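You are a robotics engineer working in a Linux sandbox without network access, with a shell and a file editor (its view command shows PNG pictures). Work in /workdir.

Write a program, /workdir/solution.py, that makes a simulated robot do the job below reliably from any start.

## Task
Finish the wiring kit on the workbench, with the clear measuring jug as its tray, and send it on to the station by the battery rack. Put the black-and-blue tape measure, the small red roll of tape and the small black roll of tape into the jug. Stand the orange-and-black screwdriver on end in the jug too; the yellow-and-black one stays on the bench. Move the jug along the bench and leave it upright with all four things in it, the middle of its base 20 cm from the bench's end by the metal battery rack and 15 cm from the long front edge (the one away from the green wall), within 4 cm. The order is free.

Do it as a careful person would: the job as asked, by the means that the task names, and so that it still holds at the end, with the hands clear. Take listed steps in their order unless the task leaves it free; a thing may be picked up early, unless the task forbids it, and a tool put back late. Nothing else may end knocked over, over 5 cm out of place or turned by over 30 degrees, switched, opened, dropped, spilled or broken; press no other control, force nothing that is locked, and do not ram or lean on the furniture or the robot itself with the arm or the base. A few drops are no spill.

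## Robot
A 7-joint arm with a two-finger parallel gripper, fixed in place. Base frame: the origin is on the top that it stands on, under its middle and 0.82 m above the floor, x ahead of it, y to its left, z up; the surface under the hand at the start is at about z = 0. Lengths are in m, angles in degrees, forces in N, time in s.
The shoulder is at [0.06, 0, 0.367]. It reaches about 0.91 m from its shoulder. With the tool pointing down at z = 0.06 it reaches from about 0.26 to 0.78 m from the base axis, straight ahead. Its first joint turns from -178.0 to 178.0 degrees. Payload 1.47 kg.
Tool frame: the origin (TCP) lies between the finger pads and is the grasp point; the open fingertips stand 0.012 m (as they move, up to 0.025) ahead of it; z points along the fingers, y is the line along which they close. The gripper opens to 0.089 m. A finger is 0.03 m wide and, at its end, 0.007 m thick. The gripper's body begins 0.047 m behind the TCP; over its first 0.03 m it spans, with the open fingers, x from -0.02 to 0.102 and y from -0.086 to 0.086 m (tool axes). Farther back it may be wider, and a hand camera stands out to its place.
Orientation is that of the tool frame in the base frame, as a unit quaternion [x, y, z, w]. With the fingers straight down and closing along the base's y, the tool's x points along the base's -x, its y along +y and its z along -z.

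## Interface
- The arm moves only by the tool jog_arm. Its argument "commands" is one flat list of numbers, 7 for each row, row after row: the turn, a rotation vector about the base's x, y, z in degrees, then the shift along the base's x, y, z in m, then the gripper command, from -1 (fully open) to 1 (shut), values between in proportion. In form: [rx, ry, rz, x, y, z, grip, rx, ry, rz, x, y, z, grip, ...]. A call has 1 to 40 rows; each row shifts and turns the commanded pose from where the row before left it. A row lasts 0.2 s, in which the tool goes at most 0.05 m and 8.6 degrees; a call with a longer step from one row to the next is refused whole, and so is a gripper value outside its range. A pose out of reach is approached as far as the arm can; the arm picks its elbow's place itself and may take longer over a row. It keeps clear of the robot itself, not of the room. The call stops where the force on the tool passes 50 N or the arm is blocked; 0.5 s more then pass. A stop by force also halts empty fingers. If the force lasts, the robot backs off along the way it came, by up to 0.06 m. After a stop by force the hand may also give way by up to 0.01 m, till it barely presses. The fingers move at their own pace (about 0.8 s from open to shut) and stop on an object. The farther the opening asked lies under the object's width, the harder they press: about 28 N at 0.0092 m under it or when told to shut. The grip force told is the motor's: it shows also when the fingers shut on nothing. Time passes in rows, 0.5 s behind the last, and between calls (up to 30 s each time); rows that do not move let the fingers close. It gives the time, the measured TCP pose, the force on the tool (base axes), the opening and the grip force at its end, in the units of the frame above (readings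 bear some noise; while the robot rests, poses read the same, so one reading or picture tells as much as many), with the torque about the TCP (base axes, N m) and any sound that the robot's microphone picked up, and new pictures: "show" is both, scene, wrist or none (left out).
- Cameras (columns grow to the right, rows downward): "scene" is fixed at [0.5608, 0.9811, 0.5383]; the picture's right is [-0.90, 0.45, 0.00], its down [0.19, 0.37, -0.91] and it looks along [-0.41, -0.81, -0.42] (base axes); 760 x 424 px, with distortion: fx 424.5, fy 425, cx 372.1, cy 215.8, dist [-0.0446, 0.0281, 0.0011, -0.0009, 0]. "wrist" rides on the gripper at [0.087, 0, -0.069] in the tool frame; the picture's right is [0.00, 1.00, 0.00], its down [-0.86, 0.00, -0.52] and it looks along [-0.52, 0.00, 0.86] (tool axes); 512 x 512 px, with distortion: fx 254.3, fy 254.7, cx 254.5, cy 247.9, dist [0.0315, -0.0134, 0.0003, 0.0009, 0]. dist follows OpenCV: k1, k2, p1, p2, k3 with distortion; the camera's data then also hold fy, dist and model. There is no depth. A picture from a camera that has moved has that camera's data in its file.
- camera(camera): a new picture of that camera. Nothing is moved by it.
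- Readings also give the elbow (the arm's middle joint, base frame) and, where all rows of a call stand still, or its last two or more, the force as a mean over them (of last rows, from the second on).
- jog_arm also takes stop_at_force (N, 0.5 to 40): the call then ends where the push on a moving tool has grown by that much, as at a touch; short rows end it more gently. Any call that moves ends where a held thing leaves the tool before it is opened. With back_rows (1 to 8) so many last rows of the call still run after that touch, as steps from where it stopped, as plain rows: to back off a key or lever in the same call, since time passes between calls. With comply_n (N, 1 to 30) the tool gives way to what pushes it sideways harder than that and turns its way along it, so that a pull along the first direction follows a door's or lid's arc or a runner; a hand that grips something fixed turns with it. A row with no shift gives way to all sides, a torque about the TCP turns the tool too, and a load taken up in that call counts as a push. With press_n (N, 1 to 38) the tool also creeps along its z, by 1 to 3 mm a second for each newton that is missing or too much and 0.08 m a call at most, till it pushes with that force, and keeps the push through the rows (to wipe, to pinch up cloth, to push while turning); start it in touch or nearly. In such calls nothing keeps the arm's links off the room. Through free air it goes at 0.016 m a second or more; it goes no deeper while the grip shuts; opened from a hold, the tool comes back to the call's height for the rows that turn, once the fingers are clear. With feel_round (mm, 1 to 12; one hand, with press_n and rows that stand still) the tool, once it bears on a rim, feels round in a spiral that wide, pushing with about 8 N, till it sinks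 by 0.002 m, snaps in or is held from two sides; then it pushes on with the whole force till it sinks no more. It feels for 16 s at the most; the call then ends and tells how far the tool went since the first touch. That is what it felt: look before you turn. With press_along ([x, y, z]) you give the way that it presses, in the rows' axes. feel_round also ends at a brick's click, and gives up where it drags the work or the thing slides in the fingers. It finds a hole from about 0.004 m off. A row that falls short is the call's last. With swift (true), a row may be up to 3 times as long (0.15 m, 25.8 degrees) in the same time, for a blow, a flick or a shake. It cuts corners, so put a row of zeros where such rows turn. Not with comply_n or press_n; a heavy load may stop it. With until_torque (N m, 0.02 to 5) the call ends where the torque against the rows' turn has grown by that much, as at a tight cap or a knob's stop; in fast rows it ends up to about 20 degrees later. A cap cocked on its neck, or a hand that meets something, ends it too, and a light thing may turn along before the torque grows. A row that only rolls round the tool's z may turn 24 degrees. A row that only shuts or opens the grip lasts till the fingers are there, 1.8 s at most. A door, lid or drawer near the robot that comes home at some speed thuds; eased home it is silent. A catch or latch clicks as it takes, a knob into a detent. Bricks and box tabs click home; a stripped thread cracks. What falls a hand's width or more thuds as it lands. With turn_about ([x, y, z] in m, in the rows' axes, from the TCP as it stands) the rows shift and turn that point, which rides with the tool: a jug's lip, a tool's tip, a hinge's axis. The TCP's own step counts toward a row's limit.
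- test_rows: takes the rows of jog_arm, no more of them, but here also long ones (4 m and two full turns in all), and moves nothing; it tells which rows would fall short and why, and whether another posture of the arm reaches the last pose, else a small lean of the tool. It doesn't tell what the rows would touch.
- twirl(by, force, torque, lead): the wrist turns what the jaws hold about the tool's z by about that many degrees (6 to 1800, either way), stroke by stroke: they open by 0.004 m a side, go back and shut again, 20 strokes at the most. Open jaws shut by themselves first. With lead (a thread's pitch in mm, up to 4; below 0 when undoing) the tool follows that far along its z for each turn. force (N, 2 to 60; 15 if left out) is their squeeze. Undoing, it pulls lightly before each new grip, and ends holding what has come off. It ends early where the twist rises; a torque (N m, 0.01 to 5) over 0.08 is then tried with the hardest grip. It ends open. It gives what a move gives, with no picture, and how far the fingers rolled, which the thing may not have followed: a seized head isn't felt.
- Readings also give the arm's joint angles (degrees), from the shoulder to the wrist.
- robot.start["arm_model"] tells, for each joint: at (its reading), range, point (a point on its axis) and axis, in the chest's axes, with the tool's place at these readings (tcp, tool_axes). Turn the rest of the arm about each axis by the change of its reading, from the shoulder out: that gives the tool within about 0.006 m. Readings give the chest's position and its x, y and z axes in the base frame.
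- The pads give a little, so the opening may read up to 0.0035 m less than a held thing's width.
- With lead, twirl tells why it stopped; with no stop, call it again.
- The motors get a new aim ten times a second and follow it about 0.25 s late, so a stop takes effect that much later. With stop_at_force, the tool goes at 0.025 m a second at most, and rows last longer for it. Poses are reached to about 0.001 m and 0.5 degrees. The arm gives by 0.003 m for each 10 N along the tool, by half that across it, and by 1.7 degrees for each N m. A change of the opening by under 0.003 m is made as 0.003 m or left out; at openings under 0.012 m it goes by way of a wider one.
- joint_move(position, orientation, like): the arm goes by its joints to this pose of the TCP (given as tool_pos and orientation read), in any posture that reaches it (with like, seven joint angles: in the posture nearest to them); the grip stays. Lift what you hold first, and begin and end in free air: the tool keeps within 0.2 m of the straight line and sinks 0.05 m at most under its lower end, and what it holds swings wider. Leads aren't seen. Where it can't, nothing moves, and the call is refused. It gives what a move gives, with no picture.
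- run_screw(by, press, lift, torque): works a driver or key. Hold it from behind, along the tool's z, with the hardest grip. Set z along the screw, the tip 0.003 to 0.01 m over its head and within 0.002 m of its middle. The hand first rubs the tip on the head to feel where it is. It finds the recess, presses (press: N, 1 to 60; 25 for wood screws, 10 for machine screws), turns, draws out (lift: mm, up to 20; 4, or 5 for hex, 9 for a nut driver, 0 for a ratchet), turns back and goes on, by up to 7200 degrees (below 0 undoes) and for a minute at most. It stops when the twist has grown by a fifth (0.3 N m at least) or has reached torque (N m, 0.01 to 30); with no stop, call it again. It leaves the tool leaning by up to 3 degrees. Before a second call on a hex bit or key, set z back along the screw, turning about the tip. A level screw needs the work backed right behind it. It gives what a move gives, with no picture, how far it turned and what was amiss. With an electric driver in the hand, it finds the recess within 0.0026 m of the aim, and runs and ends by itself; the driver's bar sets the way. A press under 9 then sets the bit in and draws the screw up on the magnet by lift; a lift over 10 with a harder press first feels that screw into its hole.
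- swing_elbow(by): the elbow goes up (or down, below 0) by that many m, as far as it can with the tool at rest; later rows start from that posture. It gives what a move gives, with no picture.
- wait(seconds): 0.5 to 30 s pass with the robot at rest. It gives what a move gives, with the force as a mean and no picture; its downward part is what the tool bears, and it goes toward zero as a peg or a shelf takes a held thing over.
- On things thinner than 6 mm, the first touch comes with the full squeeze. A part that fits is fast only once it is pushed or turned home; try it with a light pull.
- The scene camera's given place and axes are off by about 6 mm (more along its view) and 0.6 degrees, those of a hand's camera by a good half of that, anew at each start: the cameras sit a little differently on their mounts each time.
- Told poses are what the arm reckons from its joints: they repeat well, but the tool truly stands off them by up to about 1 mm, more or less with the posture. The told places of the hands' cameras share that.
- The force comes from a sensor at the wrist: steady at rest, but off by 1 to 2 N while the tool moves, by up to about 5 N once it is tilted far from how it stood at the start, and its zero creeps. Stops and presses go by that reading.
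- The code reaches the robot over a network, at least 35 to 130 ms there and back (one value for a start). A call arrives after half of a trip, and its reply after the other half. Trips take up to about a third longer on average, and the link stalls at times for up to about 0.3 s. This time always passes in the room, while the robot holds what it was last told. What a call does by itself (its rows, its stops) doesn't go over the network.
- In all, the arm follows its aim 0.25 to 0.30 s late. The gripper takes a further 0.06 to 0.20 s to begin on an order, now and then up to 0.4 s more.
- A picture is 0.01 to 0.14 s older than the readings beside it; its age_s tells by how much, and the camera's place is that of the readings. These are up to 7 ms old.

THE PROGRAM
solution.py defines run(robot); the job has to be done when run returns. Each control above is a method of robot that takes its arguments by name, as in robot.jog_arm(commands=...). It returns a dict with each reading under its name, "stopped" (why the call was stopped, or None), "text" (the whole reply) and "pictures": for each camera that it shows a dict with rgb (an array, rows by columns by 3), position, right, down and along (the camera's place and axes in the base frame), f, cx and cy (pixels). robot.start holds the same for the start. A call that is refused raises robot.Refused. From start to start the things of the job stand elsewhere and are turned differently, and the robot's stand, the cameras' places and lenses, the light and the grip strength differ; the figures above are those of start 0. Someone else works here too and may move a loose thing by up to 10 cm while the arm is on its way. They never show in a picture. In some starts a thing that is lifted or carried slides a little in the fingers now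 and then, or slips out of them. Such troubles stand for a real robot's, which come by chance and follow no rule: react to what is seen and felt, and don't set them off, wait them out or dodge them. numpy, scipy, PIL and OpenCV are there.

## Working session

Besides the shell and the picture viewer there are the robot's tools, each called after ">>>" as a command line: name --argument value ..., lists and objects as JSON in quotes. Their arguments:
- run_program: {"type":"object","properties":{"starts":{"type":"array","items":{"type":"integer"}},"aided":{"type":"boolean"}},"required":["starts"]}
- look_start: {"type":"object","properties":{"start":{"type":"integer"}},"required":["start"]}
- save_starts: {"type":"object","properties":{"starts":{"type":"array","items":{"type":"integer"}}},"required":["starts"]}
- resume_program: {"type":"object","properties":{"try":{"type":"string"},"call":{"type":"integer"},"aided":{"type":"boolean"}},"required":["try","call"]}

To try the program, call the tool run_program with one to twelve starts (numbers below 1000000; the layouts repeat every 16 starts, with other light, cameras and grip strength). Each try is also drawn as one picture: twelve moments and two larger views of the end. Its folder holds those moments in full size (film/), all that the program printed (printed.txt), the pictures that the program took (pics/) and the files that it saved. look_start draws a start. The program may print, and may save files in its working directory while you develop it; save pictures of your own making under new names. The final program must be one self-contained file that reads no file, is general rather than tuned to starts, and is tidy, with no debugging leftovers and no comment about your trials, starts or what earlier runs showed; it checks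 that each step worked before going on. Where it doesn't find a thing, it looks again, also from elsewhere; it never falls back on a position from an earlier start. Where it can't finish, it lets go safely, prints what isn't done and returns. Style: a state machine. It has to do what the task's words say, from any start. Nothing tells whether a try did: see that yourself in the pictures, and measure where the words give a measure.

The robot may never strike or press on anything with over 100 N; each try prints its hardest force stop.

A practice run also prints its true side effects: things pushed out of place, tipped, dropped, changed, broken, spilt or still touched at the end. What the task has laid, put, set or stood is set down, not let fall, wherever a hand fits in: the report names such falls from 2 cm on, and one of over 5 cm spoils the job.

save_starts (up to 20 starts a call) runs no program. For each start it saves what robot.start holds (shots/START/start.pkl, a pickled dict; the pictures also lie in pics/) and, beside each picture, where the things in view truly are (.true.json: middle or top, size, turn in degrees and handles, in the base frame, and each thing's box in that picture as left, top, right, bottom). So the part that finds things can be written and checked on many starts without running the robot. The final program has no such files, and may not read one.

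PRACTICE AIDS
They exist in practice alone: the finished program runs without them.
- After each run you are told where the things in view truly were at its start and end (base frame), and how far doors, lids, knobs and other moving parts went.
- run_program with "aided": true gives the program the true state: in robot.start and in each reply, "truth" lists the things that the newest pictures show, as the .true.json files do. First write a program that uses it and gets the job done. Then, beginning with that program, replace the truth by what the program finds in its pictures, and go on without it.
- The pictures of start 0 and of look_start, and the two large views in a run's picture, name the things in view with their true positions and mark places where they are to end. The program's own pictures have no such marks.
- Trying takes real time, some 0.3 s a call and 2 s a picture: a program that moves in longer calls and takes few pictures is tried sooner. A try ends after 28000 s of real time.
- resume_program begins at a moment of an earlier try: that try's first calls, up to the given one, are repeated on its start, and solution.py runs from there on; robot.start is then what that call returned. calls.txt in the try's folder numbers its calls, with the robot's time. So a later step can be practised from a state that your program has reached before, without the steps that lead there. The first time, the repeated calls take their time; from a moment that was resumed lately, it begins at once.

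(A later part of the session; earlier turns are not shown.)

```bash
cd /workdir; mkdir -p dev; cat > dev/lib0.py <<'EOF'
import numpy as np, pickle, cv2
from scipy.spatial.transform import Rotation as Rot

def ori(yaw, pitch=0.0, roll=0.0):
    """tool x toward azimuth yaw, fingers down; pitch>0 swings the fingers toward tool +x"""
    return Rot.from_euler('z', yaw, degrees=True) * Rot.from_euler('x', 180, degrees=True) * Rot.from_euler('y', pitch, degrees=True)* Rot.from_euler('x', roll, degrees=True)

class Arm:
    def __init__(s, robot):
        s.r = robot; s.last = robot.start; s.grip = -1.0; s.n=0
        s.truth = {}
        s.note(robot.start)
    def note(s, rep):
        s.last = rep
        for t in rep.get('truth', []) or []:
            s.truth.setdefault(t['name'], [])
            L = s.truth[t['name']]
            if t['name']=='insulating tape':
                L[:] = [u for u in L if np.linalg.norm(np.subtract(u['centre'],t['centre']))>0.01]+[t]
            else: L[:] = [t]
        return rep
    @property
    def p(s): return np.array(s.last['tool_pos'])
    @property
    def R(s): return Rot.from_quat(s.last['orientation'])
    def rows(s, p, R, step=0.04, turn=7.0, p0=None, R0=None):
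        p0 = s.p if p0 is None else p0; R0 = s.R if R0 is None else R0
        d = np.array(p)-p0; rv = (R*R0.inv()).as_rotvec(degrees=True)
        n = int(max(1, np.ceil(np.linalg.norm(d)/step), np.ceil(np.linalg.norm(rv)/turn)))
        return [list(rv/n)+list(d/n)+[s.grip]]*n
    def go(s, p, R=None, step=0.04, turn=7.0, **kw):
        R = s.R if R is None else R
        rows = s.rows(p, R, step, turn)
        for i in range(0, len(rows), 40):
            rep = s.note(s.r.jog_arm(commands=[float(v) for r in rows[i:i+40] for v in r], **kw))
            if rep['stopped']: print('STOP', rep['stopped']); break
        e = np.linalg.norm(s.p-p)
        if e>0.004: print('short', np.round(p,3), s.p, rep['text'][:300])
        return rep
    def jmove(s, p, R, like=None):
        kw = {} if like is None else dict(like=[float(v) for v in like])
        return s.note(s.r.joint_move(position=[float(v) for v in p], orientation=[float(v) for v in R.as_quat()], **kw))
    def gap(s, g, **kw):
        s.grip = float(np.clip(1-2*g/0.089, -1, 1))
        return s.note(s.r.jog_arm(commands=[0,0,0,0,0,0,s.grip], **kw))
    def pic(s, cam='wrist', tag=None):
        rep = s.r.camera(camera=cam)
        s.note({**s.last, **rep})
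        if tag: pickle.dump({k:v for k,v in s.last.items()}, open(f'{tag}.pkl','wb'))
        return rep['pictures'][cam]
    def say(s, w=''):
        l=s.last
        print(w, 't',l['time_s'], 'p',l['tool_pos'], 'F',l['wrist_force'], 'M',l['moment'], 'gap',l['finger_gap'], l['grasp_force'], 'J', l['joint angles'])
EOF
cat dev/lib0.py > solution.py; cat >> solution.py <<'EOF'

def run(robot):
    a = Arm(robot)
    print(a.truth)
    rep = a.jmove([0.36,0.25,0.35], ori(35), like=[40,-20,0,110,0,90,0]); print(rep['text']); print(rep.keys())
    rep = robot.camera(camera='wrist'); print(rep['text']); print(rep.keys())
    def look(target, yaw, dist, tag, pitch=31):
        R = ori(yaw, pitch)
        al = R.apply([-0.52,0,0.86]); al/=np.linalg.norm(al)
        cam = np.array(target)-dist*al
        p = cam - R.apply([0.087,0,-0.069])
        a.go(p, R); a.say(tag); a.pic('wrist', tag)
    look([0.255,0.108,0.145], 0, 0.2, 'jug_top')
    a.go([0.36,0.3,0.3], ori(30))
    look([0.244,0.36,0.04], 30, 0.2, 'tm_top')
    look([0.244,0.36,0.04], 100, 0.2, 'tm_side', -10)
    look([0.295,0.483,0.01], 60, 0.16, 'roll_top')
    a.go([0.38,0.3,0.3], ori(60))
    look([0.255,0.108,0.07], 70, 0.3, 'jug_side', -10)
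    a.go([0.4,0.1,0.3], ori(0))
    a.go([0.4,-0.2,0.3], ori(-30))
    look([0.267,-0.396,0.01], -50, 0.2, 'sd_top')
    a.go([0.5,-0.2,0.35], ori(0))
    a.go([0.75,-0.02,0.36], ori(0)); a.say()
    a.pic('scene','g_open')
    a.gap(0.034); a.say(); a.pic('scene','g_34')
    a.gap(0.0); a.say(); a.pic('scene','g_0')
    a.go([0.75,-0.02,0.36], ori(90)); a.say()
    a.pic('scene','g_side')
    a.pic('wrist','g_shut')
EOF
```

```text
(no output)
```

>>> run_program --starts '[4]' --aided true

```text
start 4: the program ran to its end; ended at 40 s after 28 calls; force stops 0; side effects: none; picture: runs/002_start4/film.png
truly, at the start (base frame, m): tape measure middle [0.244, 0.36, 0.033], turned 23.0 degrees; measuring jug middle [0.255, 0.108, 0.073], turned 85.0 degrees; insulating tape middle [0.388, 0.143, 0.01], turned 43.0 degrees; insulating tape middle [0.295, 0.483, 0.01], turned 107.0 degrees; cross screwdriver middle [0.267, -0.396, 0.015], turned -10.0 degrees; workbench top [0.0, -0.13, 0.0], turned 90.0 degrees
truly, at the end (base frame, m): tape measure middle [0.244, 0.36, 0.033], turned 23.0 degrees; measuring jug middle [0.255, 0.108, 0.073], turned 85.0 degrees; insulating tape middle [0.388, 0.143, 0.01], turned 43.0 degrees; insulating tape middle [0.295, 0.483, 0.01], turned 107.0 degrees; cross screwdriver middle [0.267, -0.396, 0.015], turned -10.0 degrees; workbench top [0.0, -0.13, 0.0], turned 90.0 degrees
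truly, parts that move: wing nut of the right red link clamp turns from 0 (shut) to 180 (open) degrees: -0 at the start, -0 to -0 on the way, -0 at the end; wing nut of the black inverter clamp turns from 0 (shut) to 180 (open) degrees: 0 at the start, 0 to 0 on the way, 0 at the end; wing nut of the right black link clamp turns from 0 (shut) to 180 (open) degrees: -0 at the start, -0 to -0 on the way, -0 at the end; right bench drawer slides from 0 (shut) to 360 (open) mm: 0 at the start, 0 to 0 on the way, 0 at the end; wing nut of the left red link clamp turns from 0 (shut) to 180 (open) degrees: 0 at the start, 0 to 0 on the way, 0 at the end; wing nut of the left black link clamp turns from 0 (shut) to 180 (open) degrees: 0 at the start, 0 to 0 on the way, 0 at the end; multimeter dial turns from -50 (shut) to 50 (open) degrees: 0 at the start, 0 to 0 on the way, 0 at the end; middle bench drawer slides from 0 (shut) to 360 (open) mm: 0 at the start, 0 to 0 on the way, 0 at the end
108 0.241] [0.2265 0.1185 0.2491] time_s: 7.4
tool_pos: [0.2265, 0.1185, 0.2491]
orientation: [0.969, 0.021, 0.248, 0.0]
wrist_force: [0.3, 0.1, 0.2]
moment: [-0.02, 0.05, -0.01]
finger_gap: 0.0889
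grasp_force: 0.2
joint angles: [119.5, -116.2, -39.4, 181.5, -70.1, 125.7, 101.9]
elbow: [0.2271, -0.2279, 0.2741]
out of reach, approac
jug_top t 7.4 p [0.2265, 0.1185, 0.2491] F [0.3, 0.1, 0.2] M [-0.02, 0.05, -0.01] gap 0.0889 0.2 J [119.5, -116.2, -39.4, 181.5, -70.1, 125.7, 101.9]
tm_top t 11.3 p [0.2111, 0.34, 0.1367] F [-0.1, -0.3, -0.5] M [0.06, -0.03, 0.02] gap 0.0889 0.0 J [156.4, -86.5, -91.8, 160.3, -120.1, 94.9, 106.2]
tm_side t 14.6 p [0.2406, 0.3937, 0.1383] F [-0.2, 0.4, 0.7] M [-0.04, -0.03, 0.0] gap 0.0889 0.0 J [175.5, -83.8, -88.9, 121.7, -81.3, 97.3, 17.9]
roll_top t 17.3 p [0.2724, 0.4501, 0.0657] F [0.4, -0.3, -0.4] M [0.07, 0.03, 0.04] gap 0.0889 0.1 J [159.8, -96.9, -106.1, 136.3, -134.1, 68.7, 63.6]
jug_side t 21.4 p [0.2887, 0.2015, 0.2428] F [-0.2, 0.0, 0.6] M [0.02, -0.04, 0.01] gap 0.0889 0.0 J [134.7, -85.2, -67.4, 141.8, -64.1, 108.5, 30.4]
sd_top t 29.1 p [0.2446, -0.367, 0.1087] F [0.3, 0.3, 1.4] M [0.04, 0.1, -0.03] gap 0.0889 0.2 J [10.4, -94.7, -106.0, 153.4, -126.0, 62.0, 39.5]
short [ 0.75 -0.02  0.36] [ 0.7386 -0.0252  0.3589] time_s: 34.3
tool_pos: [0.7386, -0.0252, 0.3589]
orientation: [1.0, 0.001, 0.003, -0.002]
wrist_force: [-0.4, 0.4, -0.3]
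moment: [-0.02, -0.07, 0.0]
finger_gap: 0.0889
grasp_force: 0.0
joint angles: [167.2, -66.5, -101.0, 20.2, -71.3, 107.9, 8.1]
elbow: [0.3371, -0.0102, 0.4749]
out of reach, approa
 t 34.3 p [0.7386, -0.0252, 0.3589] F [-0.4, 0.4, -0.3] M [-0.02, -0.07, 0.0] gap 0.0889 0.0 J [167.2, -66.5, -101.0, 20.2, -71.3, 107.9, 8.1]
 t 36.0 p [0.7388, -0.0259, 0.3593] F [-0.1, 0.0, 0.4] M [0.0, -0.01, 0.0] gap 0.0335 0.1 J [167.1, -66.5, -101.0, 20.4, -71.3, 107.9, 8.5]
 t 37.6 p [0.7388, -0.0259, 0.3593] F [-0.2, 0.3, 0.4] M [-0.04, -0.03, 0.0] gap 0.0 17.0 J [167.1, -66.5, -101.0, 20.4, -71.3, 107.9, 8.5]
short [ 0.75 -0.02  0.36] [ 0.7412 -0.0243  0.3593] time_s: 39.5
tool_pos: [0.7412, -0.0243, 0.3593]
orientation: [0.955, 0.296, 0.007, 0.0]
wrist_force: [-0.1, 0.3, 0.2]
moment: [-0.05, -0.02, 0.0]
finger_gap: 0.0
grasp_force: 16.6
joint angles: [166.7, -66.0, -103.2, 21.4, -68.8, 106.7, -25.8]
elbow: [0.3372, -0.013, 0.4749]
out of reach, approache
 t 39.5 p [0.7412, -0.0243, 0.3593] F [-0.1, 0.3, 0.2] M [-0.05, -0.02, 0.0] gap 0.0 16.6 J [166.7, -66.0, -103.2, 21.4, -68.8, 106.7, -25.8]
```

```bash
cd /workdir/runs/002_start4; ls . pics film; head -c 1800 printed.txt | tail -c 900; grep -n dict_keys printed.txt; cat calls.txt | head -8; cat > /workdir/dev/mont.py <<'EOF'
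import sys, cv2, numpy as np, pickle
def mont(ims, cols, out, size=None):
    if size: ims=[cv2.resize(i,size,interpolation=cv2.INTER_AREA if size[0]<i.shape[1] else cv2.INTER_CUBIC) for i in ims]
    while len(ims)%cols: ims.append(np.zeros_like(ims[0]))
    cv2.imwrite(out, np.vstack([np.hstack(ims[i:i+cols]) for i in range(0,len(ims),cols)]))
def rgb(f, cam='wrist'):
    return pickle.load(open(f,'rb'))['pictures'][cam]['rgb'][:,:,::-1].copy()
EOF
PYTHONPATH=/workdir/dev python3 -c "
from mont import *
mont([rgb(t+'.pkl') for t in ['jug_top','jug_side','tm_top','tm_side','roll_top','sd_top']],3,'/workdir/v/a.png')
mont([rgb(t+'.pkl','scene')[0:300,200:560] for t in ['g_open','g_34','g_0','g_side']],2,'/workdir/v/b.png',(720,600))
"
```

```text
.:
calls.txt
film
film.png
g_0.pkl
g_34.pkl
g_open.pkl
g_shut.pkl
g_side.pkl
jug_side.pkl
jug_top.pkl
pics
printed.txt
roll_top.pkl
sd_top.pkl
solution.py
tm_side.pkl
tm_top.pkl

film:
00_0s.png
01_7s.png
02_15s.png
03_20s.png
04_27s.png
05_32s.png
06_32s.png
07_34s.png
08_36s.png
09_38s.png
10_40s.png
11_40s.png

pics:
000_scene.json
000_scene.png
000_wrist.json
000_wrist.png
002_wrist.json
002_wrist.png
005_wrist.json
005_wrist.png
008_wrist.json
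008_wrist.png
011_wrist.json
011_wrist.png
013_wrist.json
013_wrist.png
017_wrist.json
017_wrist.png
022_wrist.json
022_wrist.png
026_scene.json
026_scene.png
028_scene.json
028_scene.png
030_scene.json
030_scene.png
032_scene.json
032_scene.png
033_wrist.json
033_wrist.png
orkbench', 'top': [0.0, -0.13, 0.0], 'size': [1.86, 0.82], 'yaw': 90.0}]}
time_s: 3.5
tool_pos: [0.3601, 0.25, 0.35]
orientation: [0.953, 0.302, -0.001, -0.002]
wrist_force: [0.0, 0.1, 0.3]
moment: [-0.01, 0.0, 0.01]
finger_gap: 0.0889
grasp_force: 0.2
joint angles: [16.8, -17.2, 20.6, 129.5, 6.8, 66.7, -1.2]
elbow: [0.017, 0.0058, 0.661]
chest position: [-0.0001, 0.0, 0.367]
chest axes: [[1.0, 0.0, 0.0], [0.0, 1.0, 0.0], [0.0, 0.0, 1.0]]
dict_keys(['stopped', 'text', 'time_s', 'tool_pos', 'orientation', 'wrist_force', 'moment', 'finger_gap', 'grasp_force', 'joint angles', 'elbow', 'chest position', 'chest axes', 'truth', 'pictures'])
taken
dict_keys(['stopped', 'text', 'taken', 'truth', 'pictures'])
short [0.217 0.108 0.241] [0.2265 0.1185 0.2491] time_s: 7.4
tool_pos: [0.2265, 0.1185, 0.2491]
orientation: [0.969, 0.021, 0.248, 0.0]
wrist_force: [0.3, 0.1, 0.2]
moment: [-0.02, 0.05, -0.13:dict_keys(['stopped', 'text', 'time_s', 'tool_pos', 'orientation', 'wrist_force', 'moment', 'finger_gap', 'grasp_force', 'joint angles', 'elbow', 'chest position', 'chest axes', 'truth', 'pictures'])
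15:dict_keys(['stopped', 'text', 'taken', 'truth', 'pictures'])
1 3.5 s joint_move
2 3.5 s camera
3 7.4 s jog_arm
4 7.5 s camera
5 9.5 s jog_arm
6 11.3 s jog_arm
7 11.4 s camera
8 14.6 s jog_armTraceback (most recent call last):
  File "<string>", line 2, in <module>
    from mont import *
  File "/workdir/dev/mont.py", line 1, in <module>
    import sys, cv2, numpy as np, pickle
ModuleNotFoundError: No module named 'cv2'
```

View /workdir/v/a.png

```text
The path /workdir/v/a.png does not exist. Please provide a valid path.
```

View /workdir/v/b.png

```text
The path /workdir/v/b.png does not exist. Please provide a valid path.
```

```bash
cd /workdir/runs/002_start4; echo $PYTHONPATH; python3 -c "
import sys; sys.path.insert(0,'/workdir/dev')
from mont import *
mont([rgb(t+'.pkl') for t in ['jug_top','jug_side','tm_top','tm_side','roll_top','sd_top']],3,'/workdir/v/a.png')
mont([rgb(t+'.pkl','scene')[0:300,200:560] for t in ['g_open','g_34','g_0','g_side']],2,'/workdir/v/b.png',(720,600))
"; which gcc g++ cc; ls $(echo $PYTHONPATH | tr ':' ' ')
```

```text
cv2
opencv_python_headless-4.12.0.88.dist-info
opencv_python_headless.libs
robot_link.py

/workdir:
dev
pics
runs
shots
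solution.py
start0
vwhich: no gcc in (/usr/local/sbin:/usr/local/bin:/usr/sbin:/usr/bin:/sbin:/bin)
which: no g++ in (/usr/local/sbin:/usr/local/bin:/usr/sbin:/usr/bin:/sbin:/bin)
which: no cc in (/usr/local/sbin:/usr/local/bin:/usr/sbin:/usr/bin:/sbin:/bin)
```

View /workdir/v/a.png

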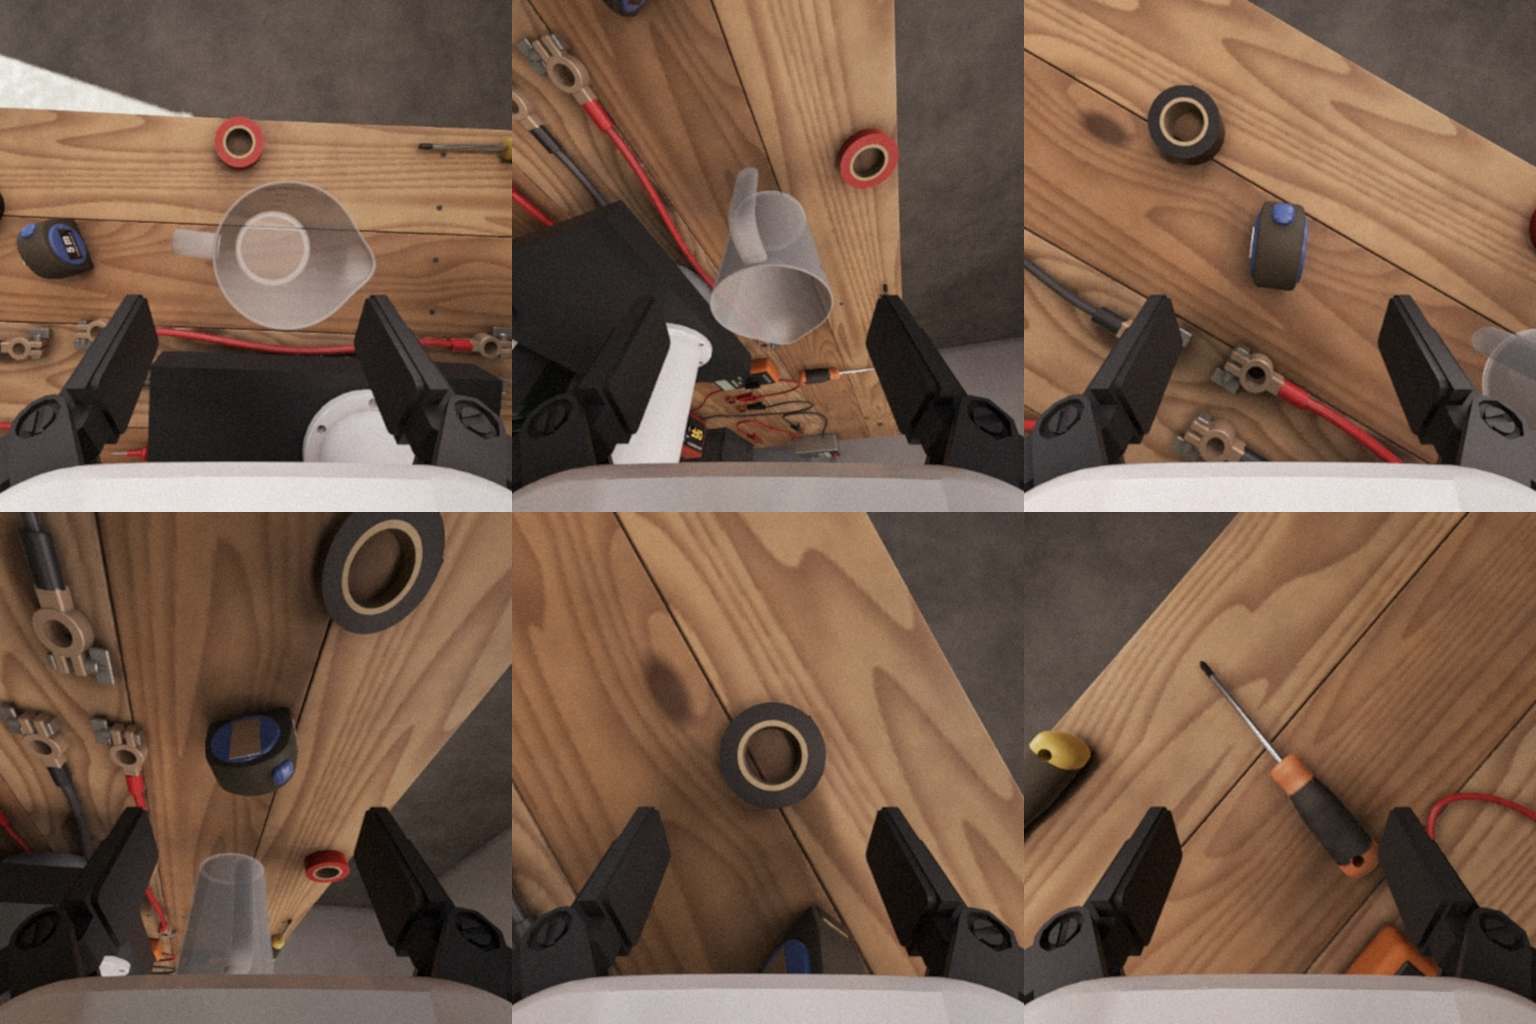

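View /workdir/v/b.png

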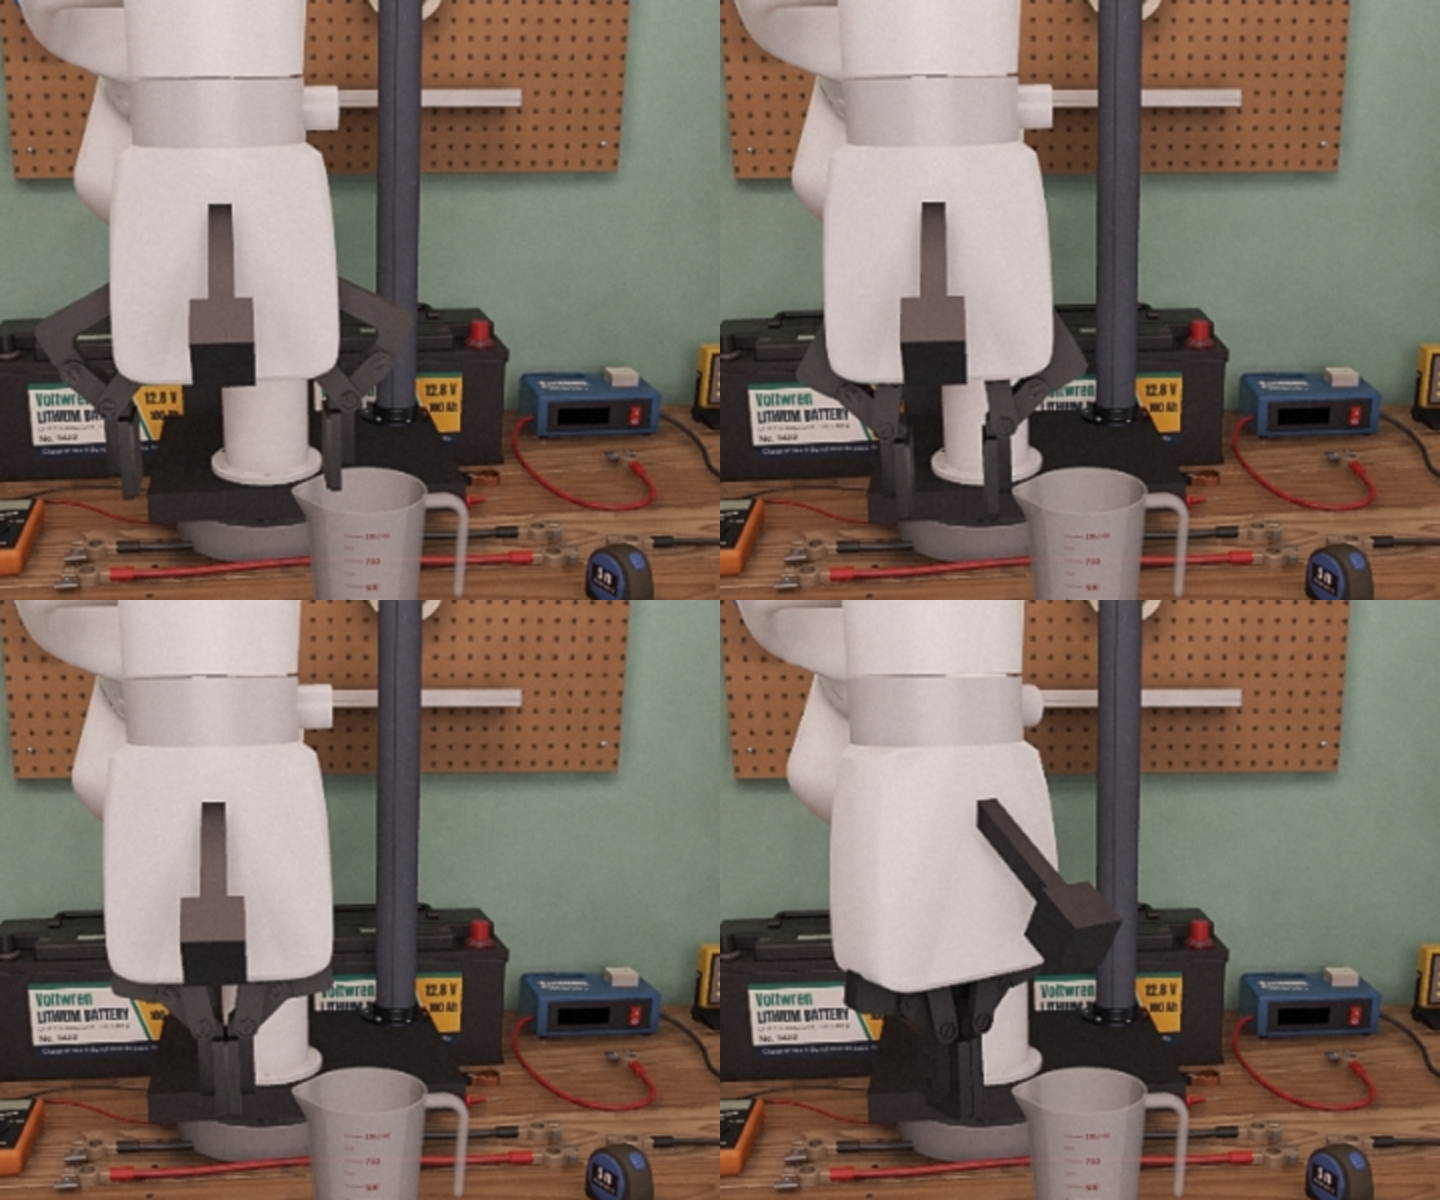

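```bash
cd /workdir; python3 -c "
import pickle
for i in range(16):
    d=pickle.load(open(f'shots/{i}/start.pkl','rb')); print(i,d['arm_model']['point'][0], end='; ')
"; cat dev/lib0.py > solution.py; cat >> solution.py <<'EOF'

def run(robot):
    a = Arm(robot)
    T = a.truth
    jug = np.array(T['measuring jug'][0]['centre']); tm = T['tape measure'][0]
    rolls = [t['centre'] for t in T['insulating tape']]
    def weigh(w):
        a.note(robot.wait(seconds=0.6)); a.say(w)
    def drop(yaw, g, tag):
        a.go([a.p[0],a.p[1],0.24])
        weigh('held')
        a.go([jug[0],jug[1],0.24], ori(yaw)); a.pic('wrist', tag+'_over')
        a.go([jug[0],jug[1],0.15])
        a.go([jug[0],jug[1],0.06], step=0.004, stop_at_force=3); a.say('touch')
        a.pic('scene', tag+'_in')
        a.go(a.p+[0,0,0.004])
        a.gap(g); a.say('open'); print(a.last['text'][-200:])
        a.go([jug[0],jug[1],0.24]); a.pic('wrist', tag+'_after'); print(a.last['truth'])
    c = rolls[0]
    a.jmove([c[0],c[1],0.2], ori(60), like=[60,0,0,110,0,70,0]); weigh('empty')
    a.go([c[0],c[1],0.027]); a.gap(0.05); a.say('grip')
    drop(0, 0.068, 'r0')
    c = tm['centre']
    a.gap(0.06)
    a.go([c[0],c[1],0.24], ori(tm['yaw'])); weigh('empty')
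    a.go([c[0],c[1],0.068]); a.gap(0.0); a.say('grip')
    drop(0, 0.04, 'tm')
    c = rolls[1]
    a.gap(0.089)
    a.go([c[0],c[1],0.24], ori(60)); weigh('empty')
    a.go([c[0],c[1],0.027]); a.gap(0.05); a.say('grip')
    drop(0, 0.068, 'r1')
EOF
```

```text
0 [0.06, 0.0, 0.0]; 1 [0.06, 0.0, 0.0]; 2 [0.06, 0.0, 0.0]; 3 [0.06, 0.0, 0.0]; 4 [0.06, 0.0, 0.0]; 5 [0.06, 0.0, 0.0]; 6 [0.06, 0.0, 0.0]; 7 [0.06, 0.0, 0.0]; 8 [0.06, 0.0, 0.0]; 9 [0.06, 0.0, 0.0]; 10 [0.06, 0.0, 0.0]; 11 [0.06, 0.0, 0.0]; 12 [0.06, 0.0, 0.0]; 13 [0.06, 0.0, 0.0]; 14 [0.06, 0.0, 0.0]; 15 [0.06, 0.0, 0.0]; 
```

>>> run_program --starts '[8]' --aided true

```text
start 8: the program ran to its end; ended at 59 s after 47 calls; force stops 1, the hardest at 50 N; side effects: none; picture: runs/003_start8/film.png
truly, at the start (base frame, m): tape measure middle [0.226, 0.552, 0.033], turned 0.0 degrees; measuring jug middle [0.35, 0.068, 0.073], turned 91.0 degrees; insulating tape middle [0.202, 0.387, 0.01], turned -125.0 degrees; insulating tape middle [0.294, 0.237, 0.01], turned 114.0 degrees; cross screwdriver middle [0.292, -0.299, 0.015], turned -177.0 degrees; workbench top [0.0, -0.18, 0.0], turned 90.0 degrees; black inverter clamp middle [0.11, 0.379, 0.007], turned 90.0 degrees; wing nut of the black inverter clamp middle [0.127, 0.35, 0.008], turned to 0.0 degrees (shut 0.0, open 180.0); black inverter lead middle [-0.042, 0.561, 0.006]; wing nut of the right red link clamp middle [0.118, 0.291, 0.008], turned to -0.0 degrees (shut 0.0, open 180.0); wing nut of the right black link clamp middle [0.048, 0.291, 0.008], turned to -0.0 degrees (shut 0.0, open 180.0); spanner middle [0.094, 0.685, 0.004], turned 155.0 degrees; right red link clamp middle [0.135, 0.261, 0.007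], turned -90.0 degrees; right black link clamp middle [0.065, 0.261, 0.007], turned -90.0 degrees; red post cover middle [-0.204, 0.249, 0.188], turned 0.0 degrees
truly, at the end (base frame, m): tape measure middle [0.35, 0.068, 0.056], turned -2.0 degrees; measuring jug middle [0.35, 0.068, 0.073], turned 90.0 degrees; insulating tape middle [0.351, 0.069, 0.014], turned 164.0 degrees; insulating tape middle [0.357, 0.025, 0.051], turned -1.0 degrees; cross screwdriver middle [0.292, -0.299, 0.015], turned -177.0 degrees; workbench top [0.0, -0.18, 0.0], turned 90.0 degrees; flat screwdriver middle [0.35, -0.155, 0.015], turned 90.0 degrees; red link cable middle [0.127, 0.01, 0.006]; right red link clamp middle [0.135, 0.261, 0.007], turned -90.0 degrees; black link cable middle [0.057, 0.01, 0.006]; wing nut of the right red link clamp middle [0.118, 0.291, 0.008], turned to -0.0 degrees (shut 0.0, open 180.0); right black link clamp middle [0.065, 0.261, 0.007], turned -90.0 degrees; wing nut of the black inverter clamp middle [0.127, 0.35, 0.008], turned to 0.0 degrees (shut 0.0, open 180.0); left red link clamp middle [0.135, -0.241, 0.007], turned 90.0 degrees
truly, parts that move: wing nut of the black inverter clamp turns from 0 (shut) to 180 (open) degrees: 0 at the start, 0 to 0 on the way, 0 at the end; wing nut of the right red link clamp turns from 0 (shut) to 180 (open) degrees: -0 at the start, -0 to -0 on the way, -0 at the end; wing nut of the right black link clamp turns from 0 (shut) to 180 (open) degrees: -0 at the start, -0 to -0 on the way, -0 at the end; right bench drawer slides from 0 (shut) to 360 (open) mm: 0 at the start, 0 to 0 on the way, 0 at the end; middle bench drawer slides from 0 (shut) to 360 (open) mm: 0 at the start, 0 to 0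 on the way, 0 at the end
30.0]
chest position: [0.0001, -0.0001, 0.367]
chest axes: [[1.0, 0.0, 0.0], [0.0, 1.0, 0.0], [0.0, 0.0, 1.0]]
stops so far: 1, the hardest at 50 N
[{'name': 'tape measure', 'centre': [0.35, 0.068, 0.056], 'size': [0.072, 0.032, 0.067], 'yaw': -2.0, 'tilt': 0, 'foot_top_z': [0.023, 0.09]}, {'name': 'measuring jug', 'centre': [0.35, 0.068, 0.073], 'size': [0.173, 0.12, 0.145], 'yaw': 90.0, 'tilt': 0, 'foot_top_z': [0.0, 0.145], 'handles': [[0.349, 0.149, 0.08]]}, {'name': 'insulating tape', 'centre': [0.351, 0.069, 0.014], 'size': [0.062, 0.062, 0.019], 'yaw': 164.0, 'tilt': 0, 'foot_top_z': [0.004, 0.023]}, {'name': 'insulating tape', 'centre': [0.357, 0.025, 0.051], 'size': [0.062, 0.062, 0.019], 'yaw': -1.0, 'tilt': 114, 'foot_top_z': [0.008, 0.094]}, {'name': 'cross screwdriver', 'centre': [0.292, -0.299, 0.015], 'size': [0.204, 0.034, 0.031], 'yaw': -177.0, 'tilt': 0, 'foot_top_z': [0.0, 0.031], 'handles': [[0.349, -0.296, 0.015]]}, {'name': 'workbench', 'top': [0.0, -0.18, 0.0], 'size': [1.86, 0.82], 'yaw': 90.0}, {'name': 'flat screwdriver', 'centre': [0.35, -0.155, 0.015], 'size': [0.214, 0.034, 0.031], 'yaw': 90.0, 'tilt': 0, 'foot_top_z': [0.0, 0.031], 'handles': [[0.35, -0.215, 0.015]]}, {'name': 'red link cable', 'centre': [0.127, 0.01, 0.006], 'corners': [[0.135, 0.222, 0.008], [0.135, -0.202, 0.008], [0.135, -0.202, 0.008], [0.135, 0.222, 0.008]], 'top_z': 0.008}, {'name': 'right red link clamp', 'centre': [0.135, 0.261, 0.007], 'size': [0.074, 0.03, 0.014], 'yaw': -90.0, 'tilt': 0, 'foot_top_z': [0.0, 0.014]}, {'name': 'black link cable', 'centre': [0.057, 0.01, 0.006], 'corners': [[0.065, 0.222, 0.008], [0.065, -0.202, 0.008], [0.065, -0.202, 0.008], [0.065, 0.222, 0.008]], 'top_z': 0.008}, {'name': 'wing nut of the right red link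 clamp', 'centre': [0.118, 0.291, 0.008], 'handles': [[0.113, 0.291, 0.008]], 'moves': 'turns', 'axis': [1.0, 0.0, 0.0], 'pivot': [0.125, 0.291, 0.008], 'now': -0.0, 'shut_open': [0.0, 180.0]}, {'name': 'right black link clamp', 'centre': [0.065, 0.261, 0.007], 'size': [0.074, 0.03, 0.014], 'yaw': -90.0, 'tilt': 0, 'foot_top_z': [0.0, 0.014]}, {'name': 'wing nut of the black inverter clamp', 'centre': [0.127, 0.35, 0.008], 'handles': [[0.132, 0.35, 0.008]], 'moves': 'turns', 'axis': [-1.0, 0.0, 0.0], 'pivot': [0.12, 0.35, 0.008], 'now': 0.0, 'shut_open': [0.0, 180.0]}, {'name': 'left red link clamp', 'centre': [0.135, -0.241, 0.007], 'size': [0.074, 0.03, 0.014], 'yaw': 90.0, 'tilt': 0, 'foot_top_z': [0.0, 0.014]}]
```

```bash
cd /workdir/runs/003_start8; grep -v "^\[{" printed.txt | grep -v "^chest" | cut -c1-230; python3 -c "
import sys; sys.path.insert(0,'/workdir/dev')
from mont import *
mont([rgb(t+'.pkl') for t in ['r0_over','tm_over','r1_over','r0_after','tm_after','r1_after']]+[cv2.resize(rgb(t+'_in.pkl','scene')[130:380,320:570],(512,512)) for t in ['r0','tm','r1']],3,'/workdir/v/a.png',(450,450))
"
```

```text
empty t 4.0 p [0.2017, 0.3871, 0.1997] F [0.0, -0.2, 0.1] M [0.03, 0.01, 0.0] gap 0.0888 0.0 J [68.6, 0.9, 1.2, 139.1, 0.3, 40.1, 9.5]
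grip t 7.0 p [0.2022, 0.3866, 0.0272] F [0.1, -0.3, -0.1] M [0.02, 0.02, 0.0] gap 0.0615 22.0 J [68.1, 30.1, 1.2, 138.4, -2.1, 11.8, 11.2]
held t 9.9 p [0.2027, 0.3868, 0.24] F [-0.3, 0.2, -0.4] M [-0.04, -0.04, 0.0] gap 0.0615 22.1 J [65.1, -3.8, 4.5, 136.5, 0.7, 47.5, 9.1]
STOP stopped in row 3: the force on the tool passed its limit at 50 N (the readings are from after the stop); the commanded pose is now the measured one
short [0.35  0.068 0.15 ] [0.3504 0.069  0.1584] time_s: 13.8
tool_pos: [0.3504, 0.069, 0.1584]
orientation: [1.0, -0.003, -0.004, -0.001]
wrist_force: [0.7, 0.3, 0.3]
moment: [0.05, 0.08, -0.01]
finger_gap: 0.0609
grasp_force: 21.4
joint angles: [33.9, -13.7, -22.8, 162.8, -10.1, 30.5, 20.8]
elbow: [0.0529, -0.0289, 0.663]
joints allow a turn abo
STOP stopped in row 2: the force on the tool changed by as much as was asked; the commanded pose now lies on the row's line, as far along as the tool got
short [0.35  0.068 0.06 ] [0.3506 0.0693 0.1584] time_s: 14.7
tool_pos: [0.3506, 0.0693, 0.1584]
orientation: [1.0, -0.003, -0.003, 0.0]
wrist_force: [0.3, -0.5, 1.0]
moment: [0.08, 0.02, 0.0]
finger_gap: 0.0609
grasp_force: 21.8
joint angles: [33.8, -13.6, -22.6, 162.8, -10.1, 30.5, 20.8]
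elbow: [0.0529, -0.0289, 0.663]
joints allow a turn about 
touch t 14.7 p [0.3506, 0.0693, 0.1584] F [0.3, -0.5, 1.0] M [0.08, 0.02, 0.0] gap 0.0609 21.8 J [33.8, -13.6, -22.6, 162.8, -10.1, 30.5, 20.8]
open t 17.1 p [0.3501, 0.0687, 0.1631] F [0.4, -0.7, 1.6] M [0.1, 0.06, 0.0] gap 0.068 0.5 J [33.5, -14.7, -22.5, 162.7, -10.4, 31.7, 21.0]
 a turn about the tool's z of: [170.0, -230.0]
heard: thud
stops so far: 1, the hardest at 50 N
empty t 23.5 p [0.2262, 0.5518, 0.2401] F [0.6, 0.1, 0.3] M [-0.01, 0.1, -0.01] gap 0.0601 0.1 J [63.6, 25.5, 11.4, 98.1, -6.2, 57.1, 77.2]
grip t 26.6 p [0.2264, 0.5519, 0.068] F [-0.1, -0.1, 0.2] M [0.02, -0.01, 0.0] gap 0.0319 21.5 J [65.5, 43.1, 8.5, 101.2, -10.3, 36.5, 79.9]
held t 29.3 p [0.2268, 0.5516, 0.2401] F [0.1, 0.2, -2.6] M [-0.03, 0.03, -0.01] gap 0.0319 21.7 J [63.5, 25.6, 11.5, 98.0, -6.2, 57.2, 77.1]
STOP stopped in row 10: the force on the tool changed by as much as was asked; the commanded pose now lies on the row's line, as far along as the tool got
short [0.35  0.068 0.06 ] [0.3506 0.0681 0.1185] time_s: 37.1
tool_pos: [0.3506, 0.0681, 0.1185]
orientation: [1.0, 0.002, -0.001, -0.002]
wrist_force: [0.3, -0.7, -2.4]
moment: [0.05, 0.06, 0.0]
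finger_gap: 0.0319
grasp_force: 21.2
joint angles: [33.8, -3.5, -21.5, 163.8, -3.3, 19.6, 15.1]
elbow: [0.0959, 0.001, 0.6618]
joints allow a turn about 
touch t 37.1 p [0.3506, 0.0681, 0.1185] F [0.3, -0.7, -2.4] M [0.05, 0.06, 0.0] gap 0.0319 21.2 J [33.8, -3.5, -21.5, 163.8, -3.3, 19.6, 15.1]
open t 39.3 p [0.3504, 0.0682, 0.1224] F [0.1, 0.0, 0.4] M [0.0, 0.02, -0.01] gap 0.0397 0.1 J [33.4, -4.5, -21.4, 163.8, -4.3, 20.5, 15.8]
joints allow a turn about the tool's z of: [160.0, -230.0]
stops so far: 1, the hardest at 50 N
empty t 45.6 p [0.2947, 0.237, 0.2404] F [-0.1, -0.2, 0.2] M [0.02, -0.02, 0.0] gap 0.0888 0.0 J [53.8, -19.4, -8.4, 151.6, -4.1, 47.9, -11.1]
grip t 48.9 p [0.2936, 0.2368, 0.0265] F [0.2, -0.2, 0.1] M [0.01, 0.02, 0.0] gap 0.0615 22.1 J [50.4, 24.2, -1.9, 153.5, 13.3, 2.7, -24.3]
held t 51.9 p [0.2942, 0.2369, 0.24] F [0.0, 0.2, -0.2] M [-0.03, 0.0, -0.01] gap 0.0615 21.9 J [57.0, -19.6, -11.7, 151.6, -5.3, 48.0, -10.2]
short [0.35  0.068 0.15 ] [0.3526 0.0693 0.1574] time_s: 55.5
tool_pos: [0.3526, 0.0693, 0.1574]
orientation: [1.0, 0.004, 0.003, -0.012]
wrist_force: [-4.2, 1.8, 15.6]
moment: [0.7, 0.06, 0.15]
finger_gap: 0.0611
grasp_force: 21.5
joint angles: [33.0, -13.4, -22.4, 163.2, -8.0, 28.9, 17.6]
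elbow: [0.0541, -0.0279, 0.6629]
joints allow a turn abou
STOP stopped in row 2: the force on the tool changed by as much as was asked; the commanded pose now lies on the row's line, as far along as the tool got
short [0.35  0.068 0.06 ] [0.3518 0.0683 0.1577] time_s: 56.4
tool_pos: [0.3518, 0.0683, 0.1577]
orientation: [1.0, 0.001, 0.001, -0.007]
wrist_force: [-0.2, -0.8, 2.4]
moment: [0.13, 0.06, 0.02]
finger_gap: 0.0611
grasp_force: 22.0
joint angles: [32.6, -13.5, -21.8, 163.2, -8.7, 29.4, 18.7]
elbow: [0.053, -0.028, 0.663]
joints allow a turn about 
touch t 56.4 p [0.3518, 0.0683, 0.1577] F [-0.2, -0.8, 2.4] M [0.13, 0.06, 0.02] gap 0.0611 22.0 J [32.6, -13.5, -21.8, 163.2, -8.7, 29.4, 18.7]
open t 58.2 p [0.3507, 0.0677, 0.1614] F [-0.4, -1.0, 0.1] M [-0.06, -0.02, 0.0] gap 0.068 0.1 J [31.9, -14.4, -20.8, 163.0, -10.1, 30.8, 20.3]
joints allow a turn about the tool's z of: [170.0, -230.0]
stops so far: 1, the hardest at 50 N
```

View /workdir/v/a.png

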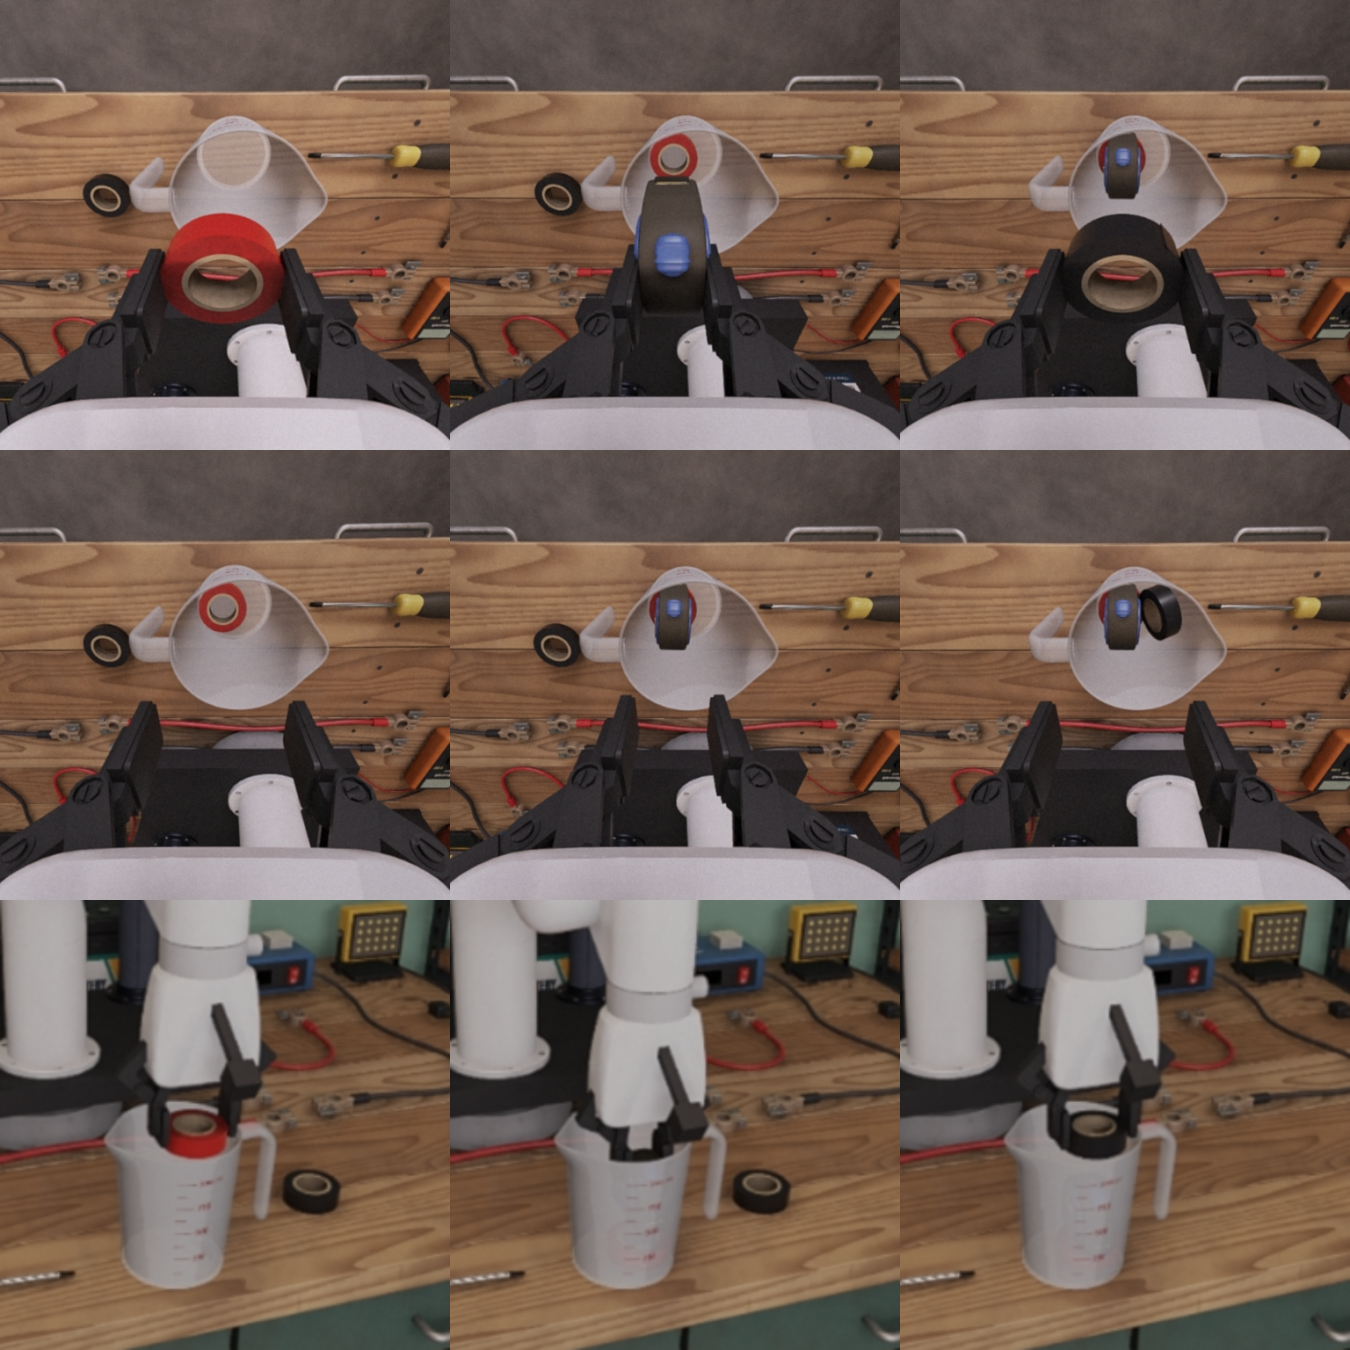

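```bash
cd /workdir; cat > dev/geo.py <<'EOF'
import numpy as np, cv2, pickle, json
def proj(c, P):
    P=np.asarray(P,float); d=P-c['position']
    x=d@c['right']; y=d@c['down']; z=d@c['along']
    x=x/z; y=y/z; k1,k2,p1,p2,k3=c['dist']; r2=x*x+y*y; k=1+k1*r2+k2*r2*r2+k3*r2**3
    xd=x*k+2*p1*x*y+p2*(r2+2*x*x); yd=y*k+p1*(r2+2*y*y)+2*p2*x*y
    return np.stack([c['f']*xd+c['cx'], c['fy']*yd+c['cy']],-1)
def rect(c,z,x0,x1,y0,y1,res=0.001):
    X,Y=np.meshgrid(np.arange(x0,x1,res),np.arange(y0,y1,res),indexing='ij')
    uv=proj(c,np.stack([X,Y,np.full_like(X,z)],-1)).astype(np.float32)
    im=cv2.remap(c['rgb'][:,:,::-1],uv[...,0],uv[...,1],cv2.INTER_CUBIC)
    return im
def grid(im,x0,x1,y0,y1,res,st=0.05):
    im=im.copy()
    for x in np.arange(np.ceil(x0/st)*st,x1,st):
        r=int(round((x-x0)/res)); im[r,::4]=(0,255,0); cv2.putText(im,f'{x:.2f}',(2,r-2),0,0.4,(0,255,255))
    for y in np.arange(np.ceil(y0/st)*st,y1,st):
        r=int(round((y-y0)/res)); im[::4,r]=(0,255,0); cv2.putText(im,f'{y:.2f}',(r+2,10),0,0.4,(0,255,255))
    return im
def load(f,cam='wrist'): return pickle.load(open(f,'rb'))['pictures'][cam]
EOF
python3 -c "
import sys; sys.path.insert(0,'/workdir/dev')
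from geo import *
from mont import mont
ims=[]
b=(-0.2,0.3,-0.2,0.3)
for c in [load('shots/15/start.pkl'),load('runs/002_start4/jug_top.pkl'),load('shots/7/start.pkl','scene')]:
    ims.append(grid(rect(c,0.1,*b),*b,0.001))
b=(0.0,0.5,0.4,0.9)
for s in (0,8,6):
    ims.append(grid(rect(load(f'shots/{s}/start.pkl'),0.0,*b),*b,0.001))
mont(ims,3,'v/a.png')
c=load('runs/002_start4/jug_top.pkl'); b=(0.155,0.355,0.0,0.22)
mont([grid(rect(c,z,*b,0.0003),*b,0.0003,0.02) for z in (0.145,0.002)],2,'v/b.png')
"
```

```text
(no output)
```

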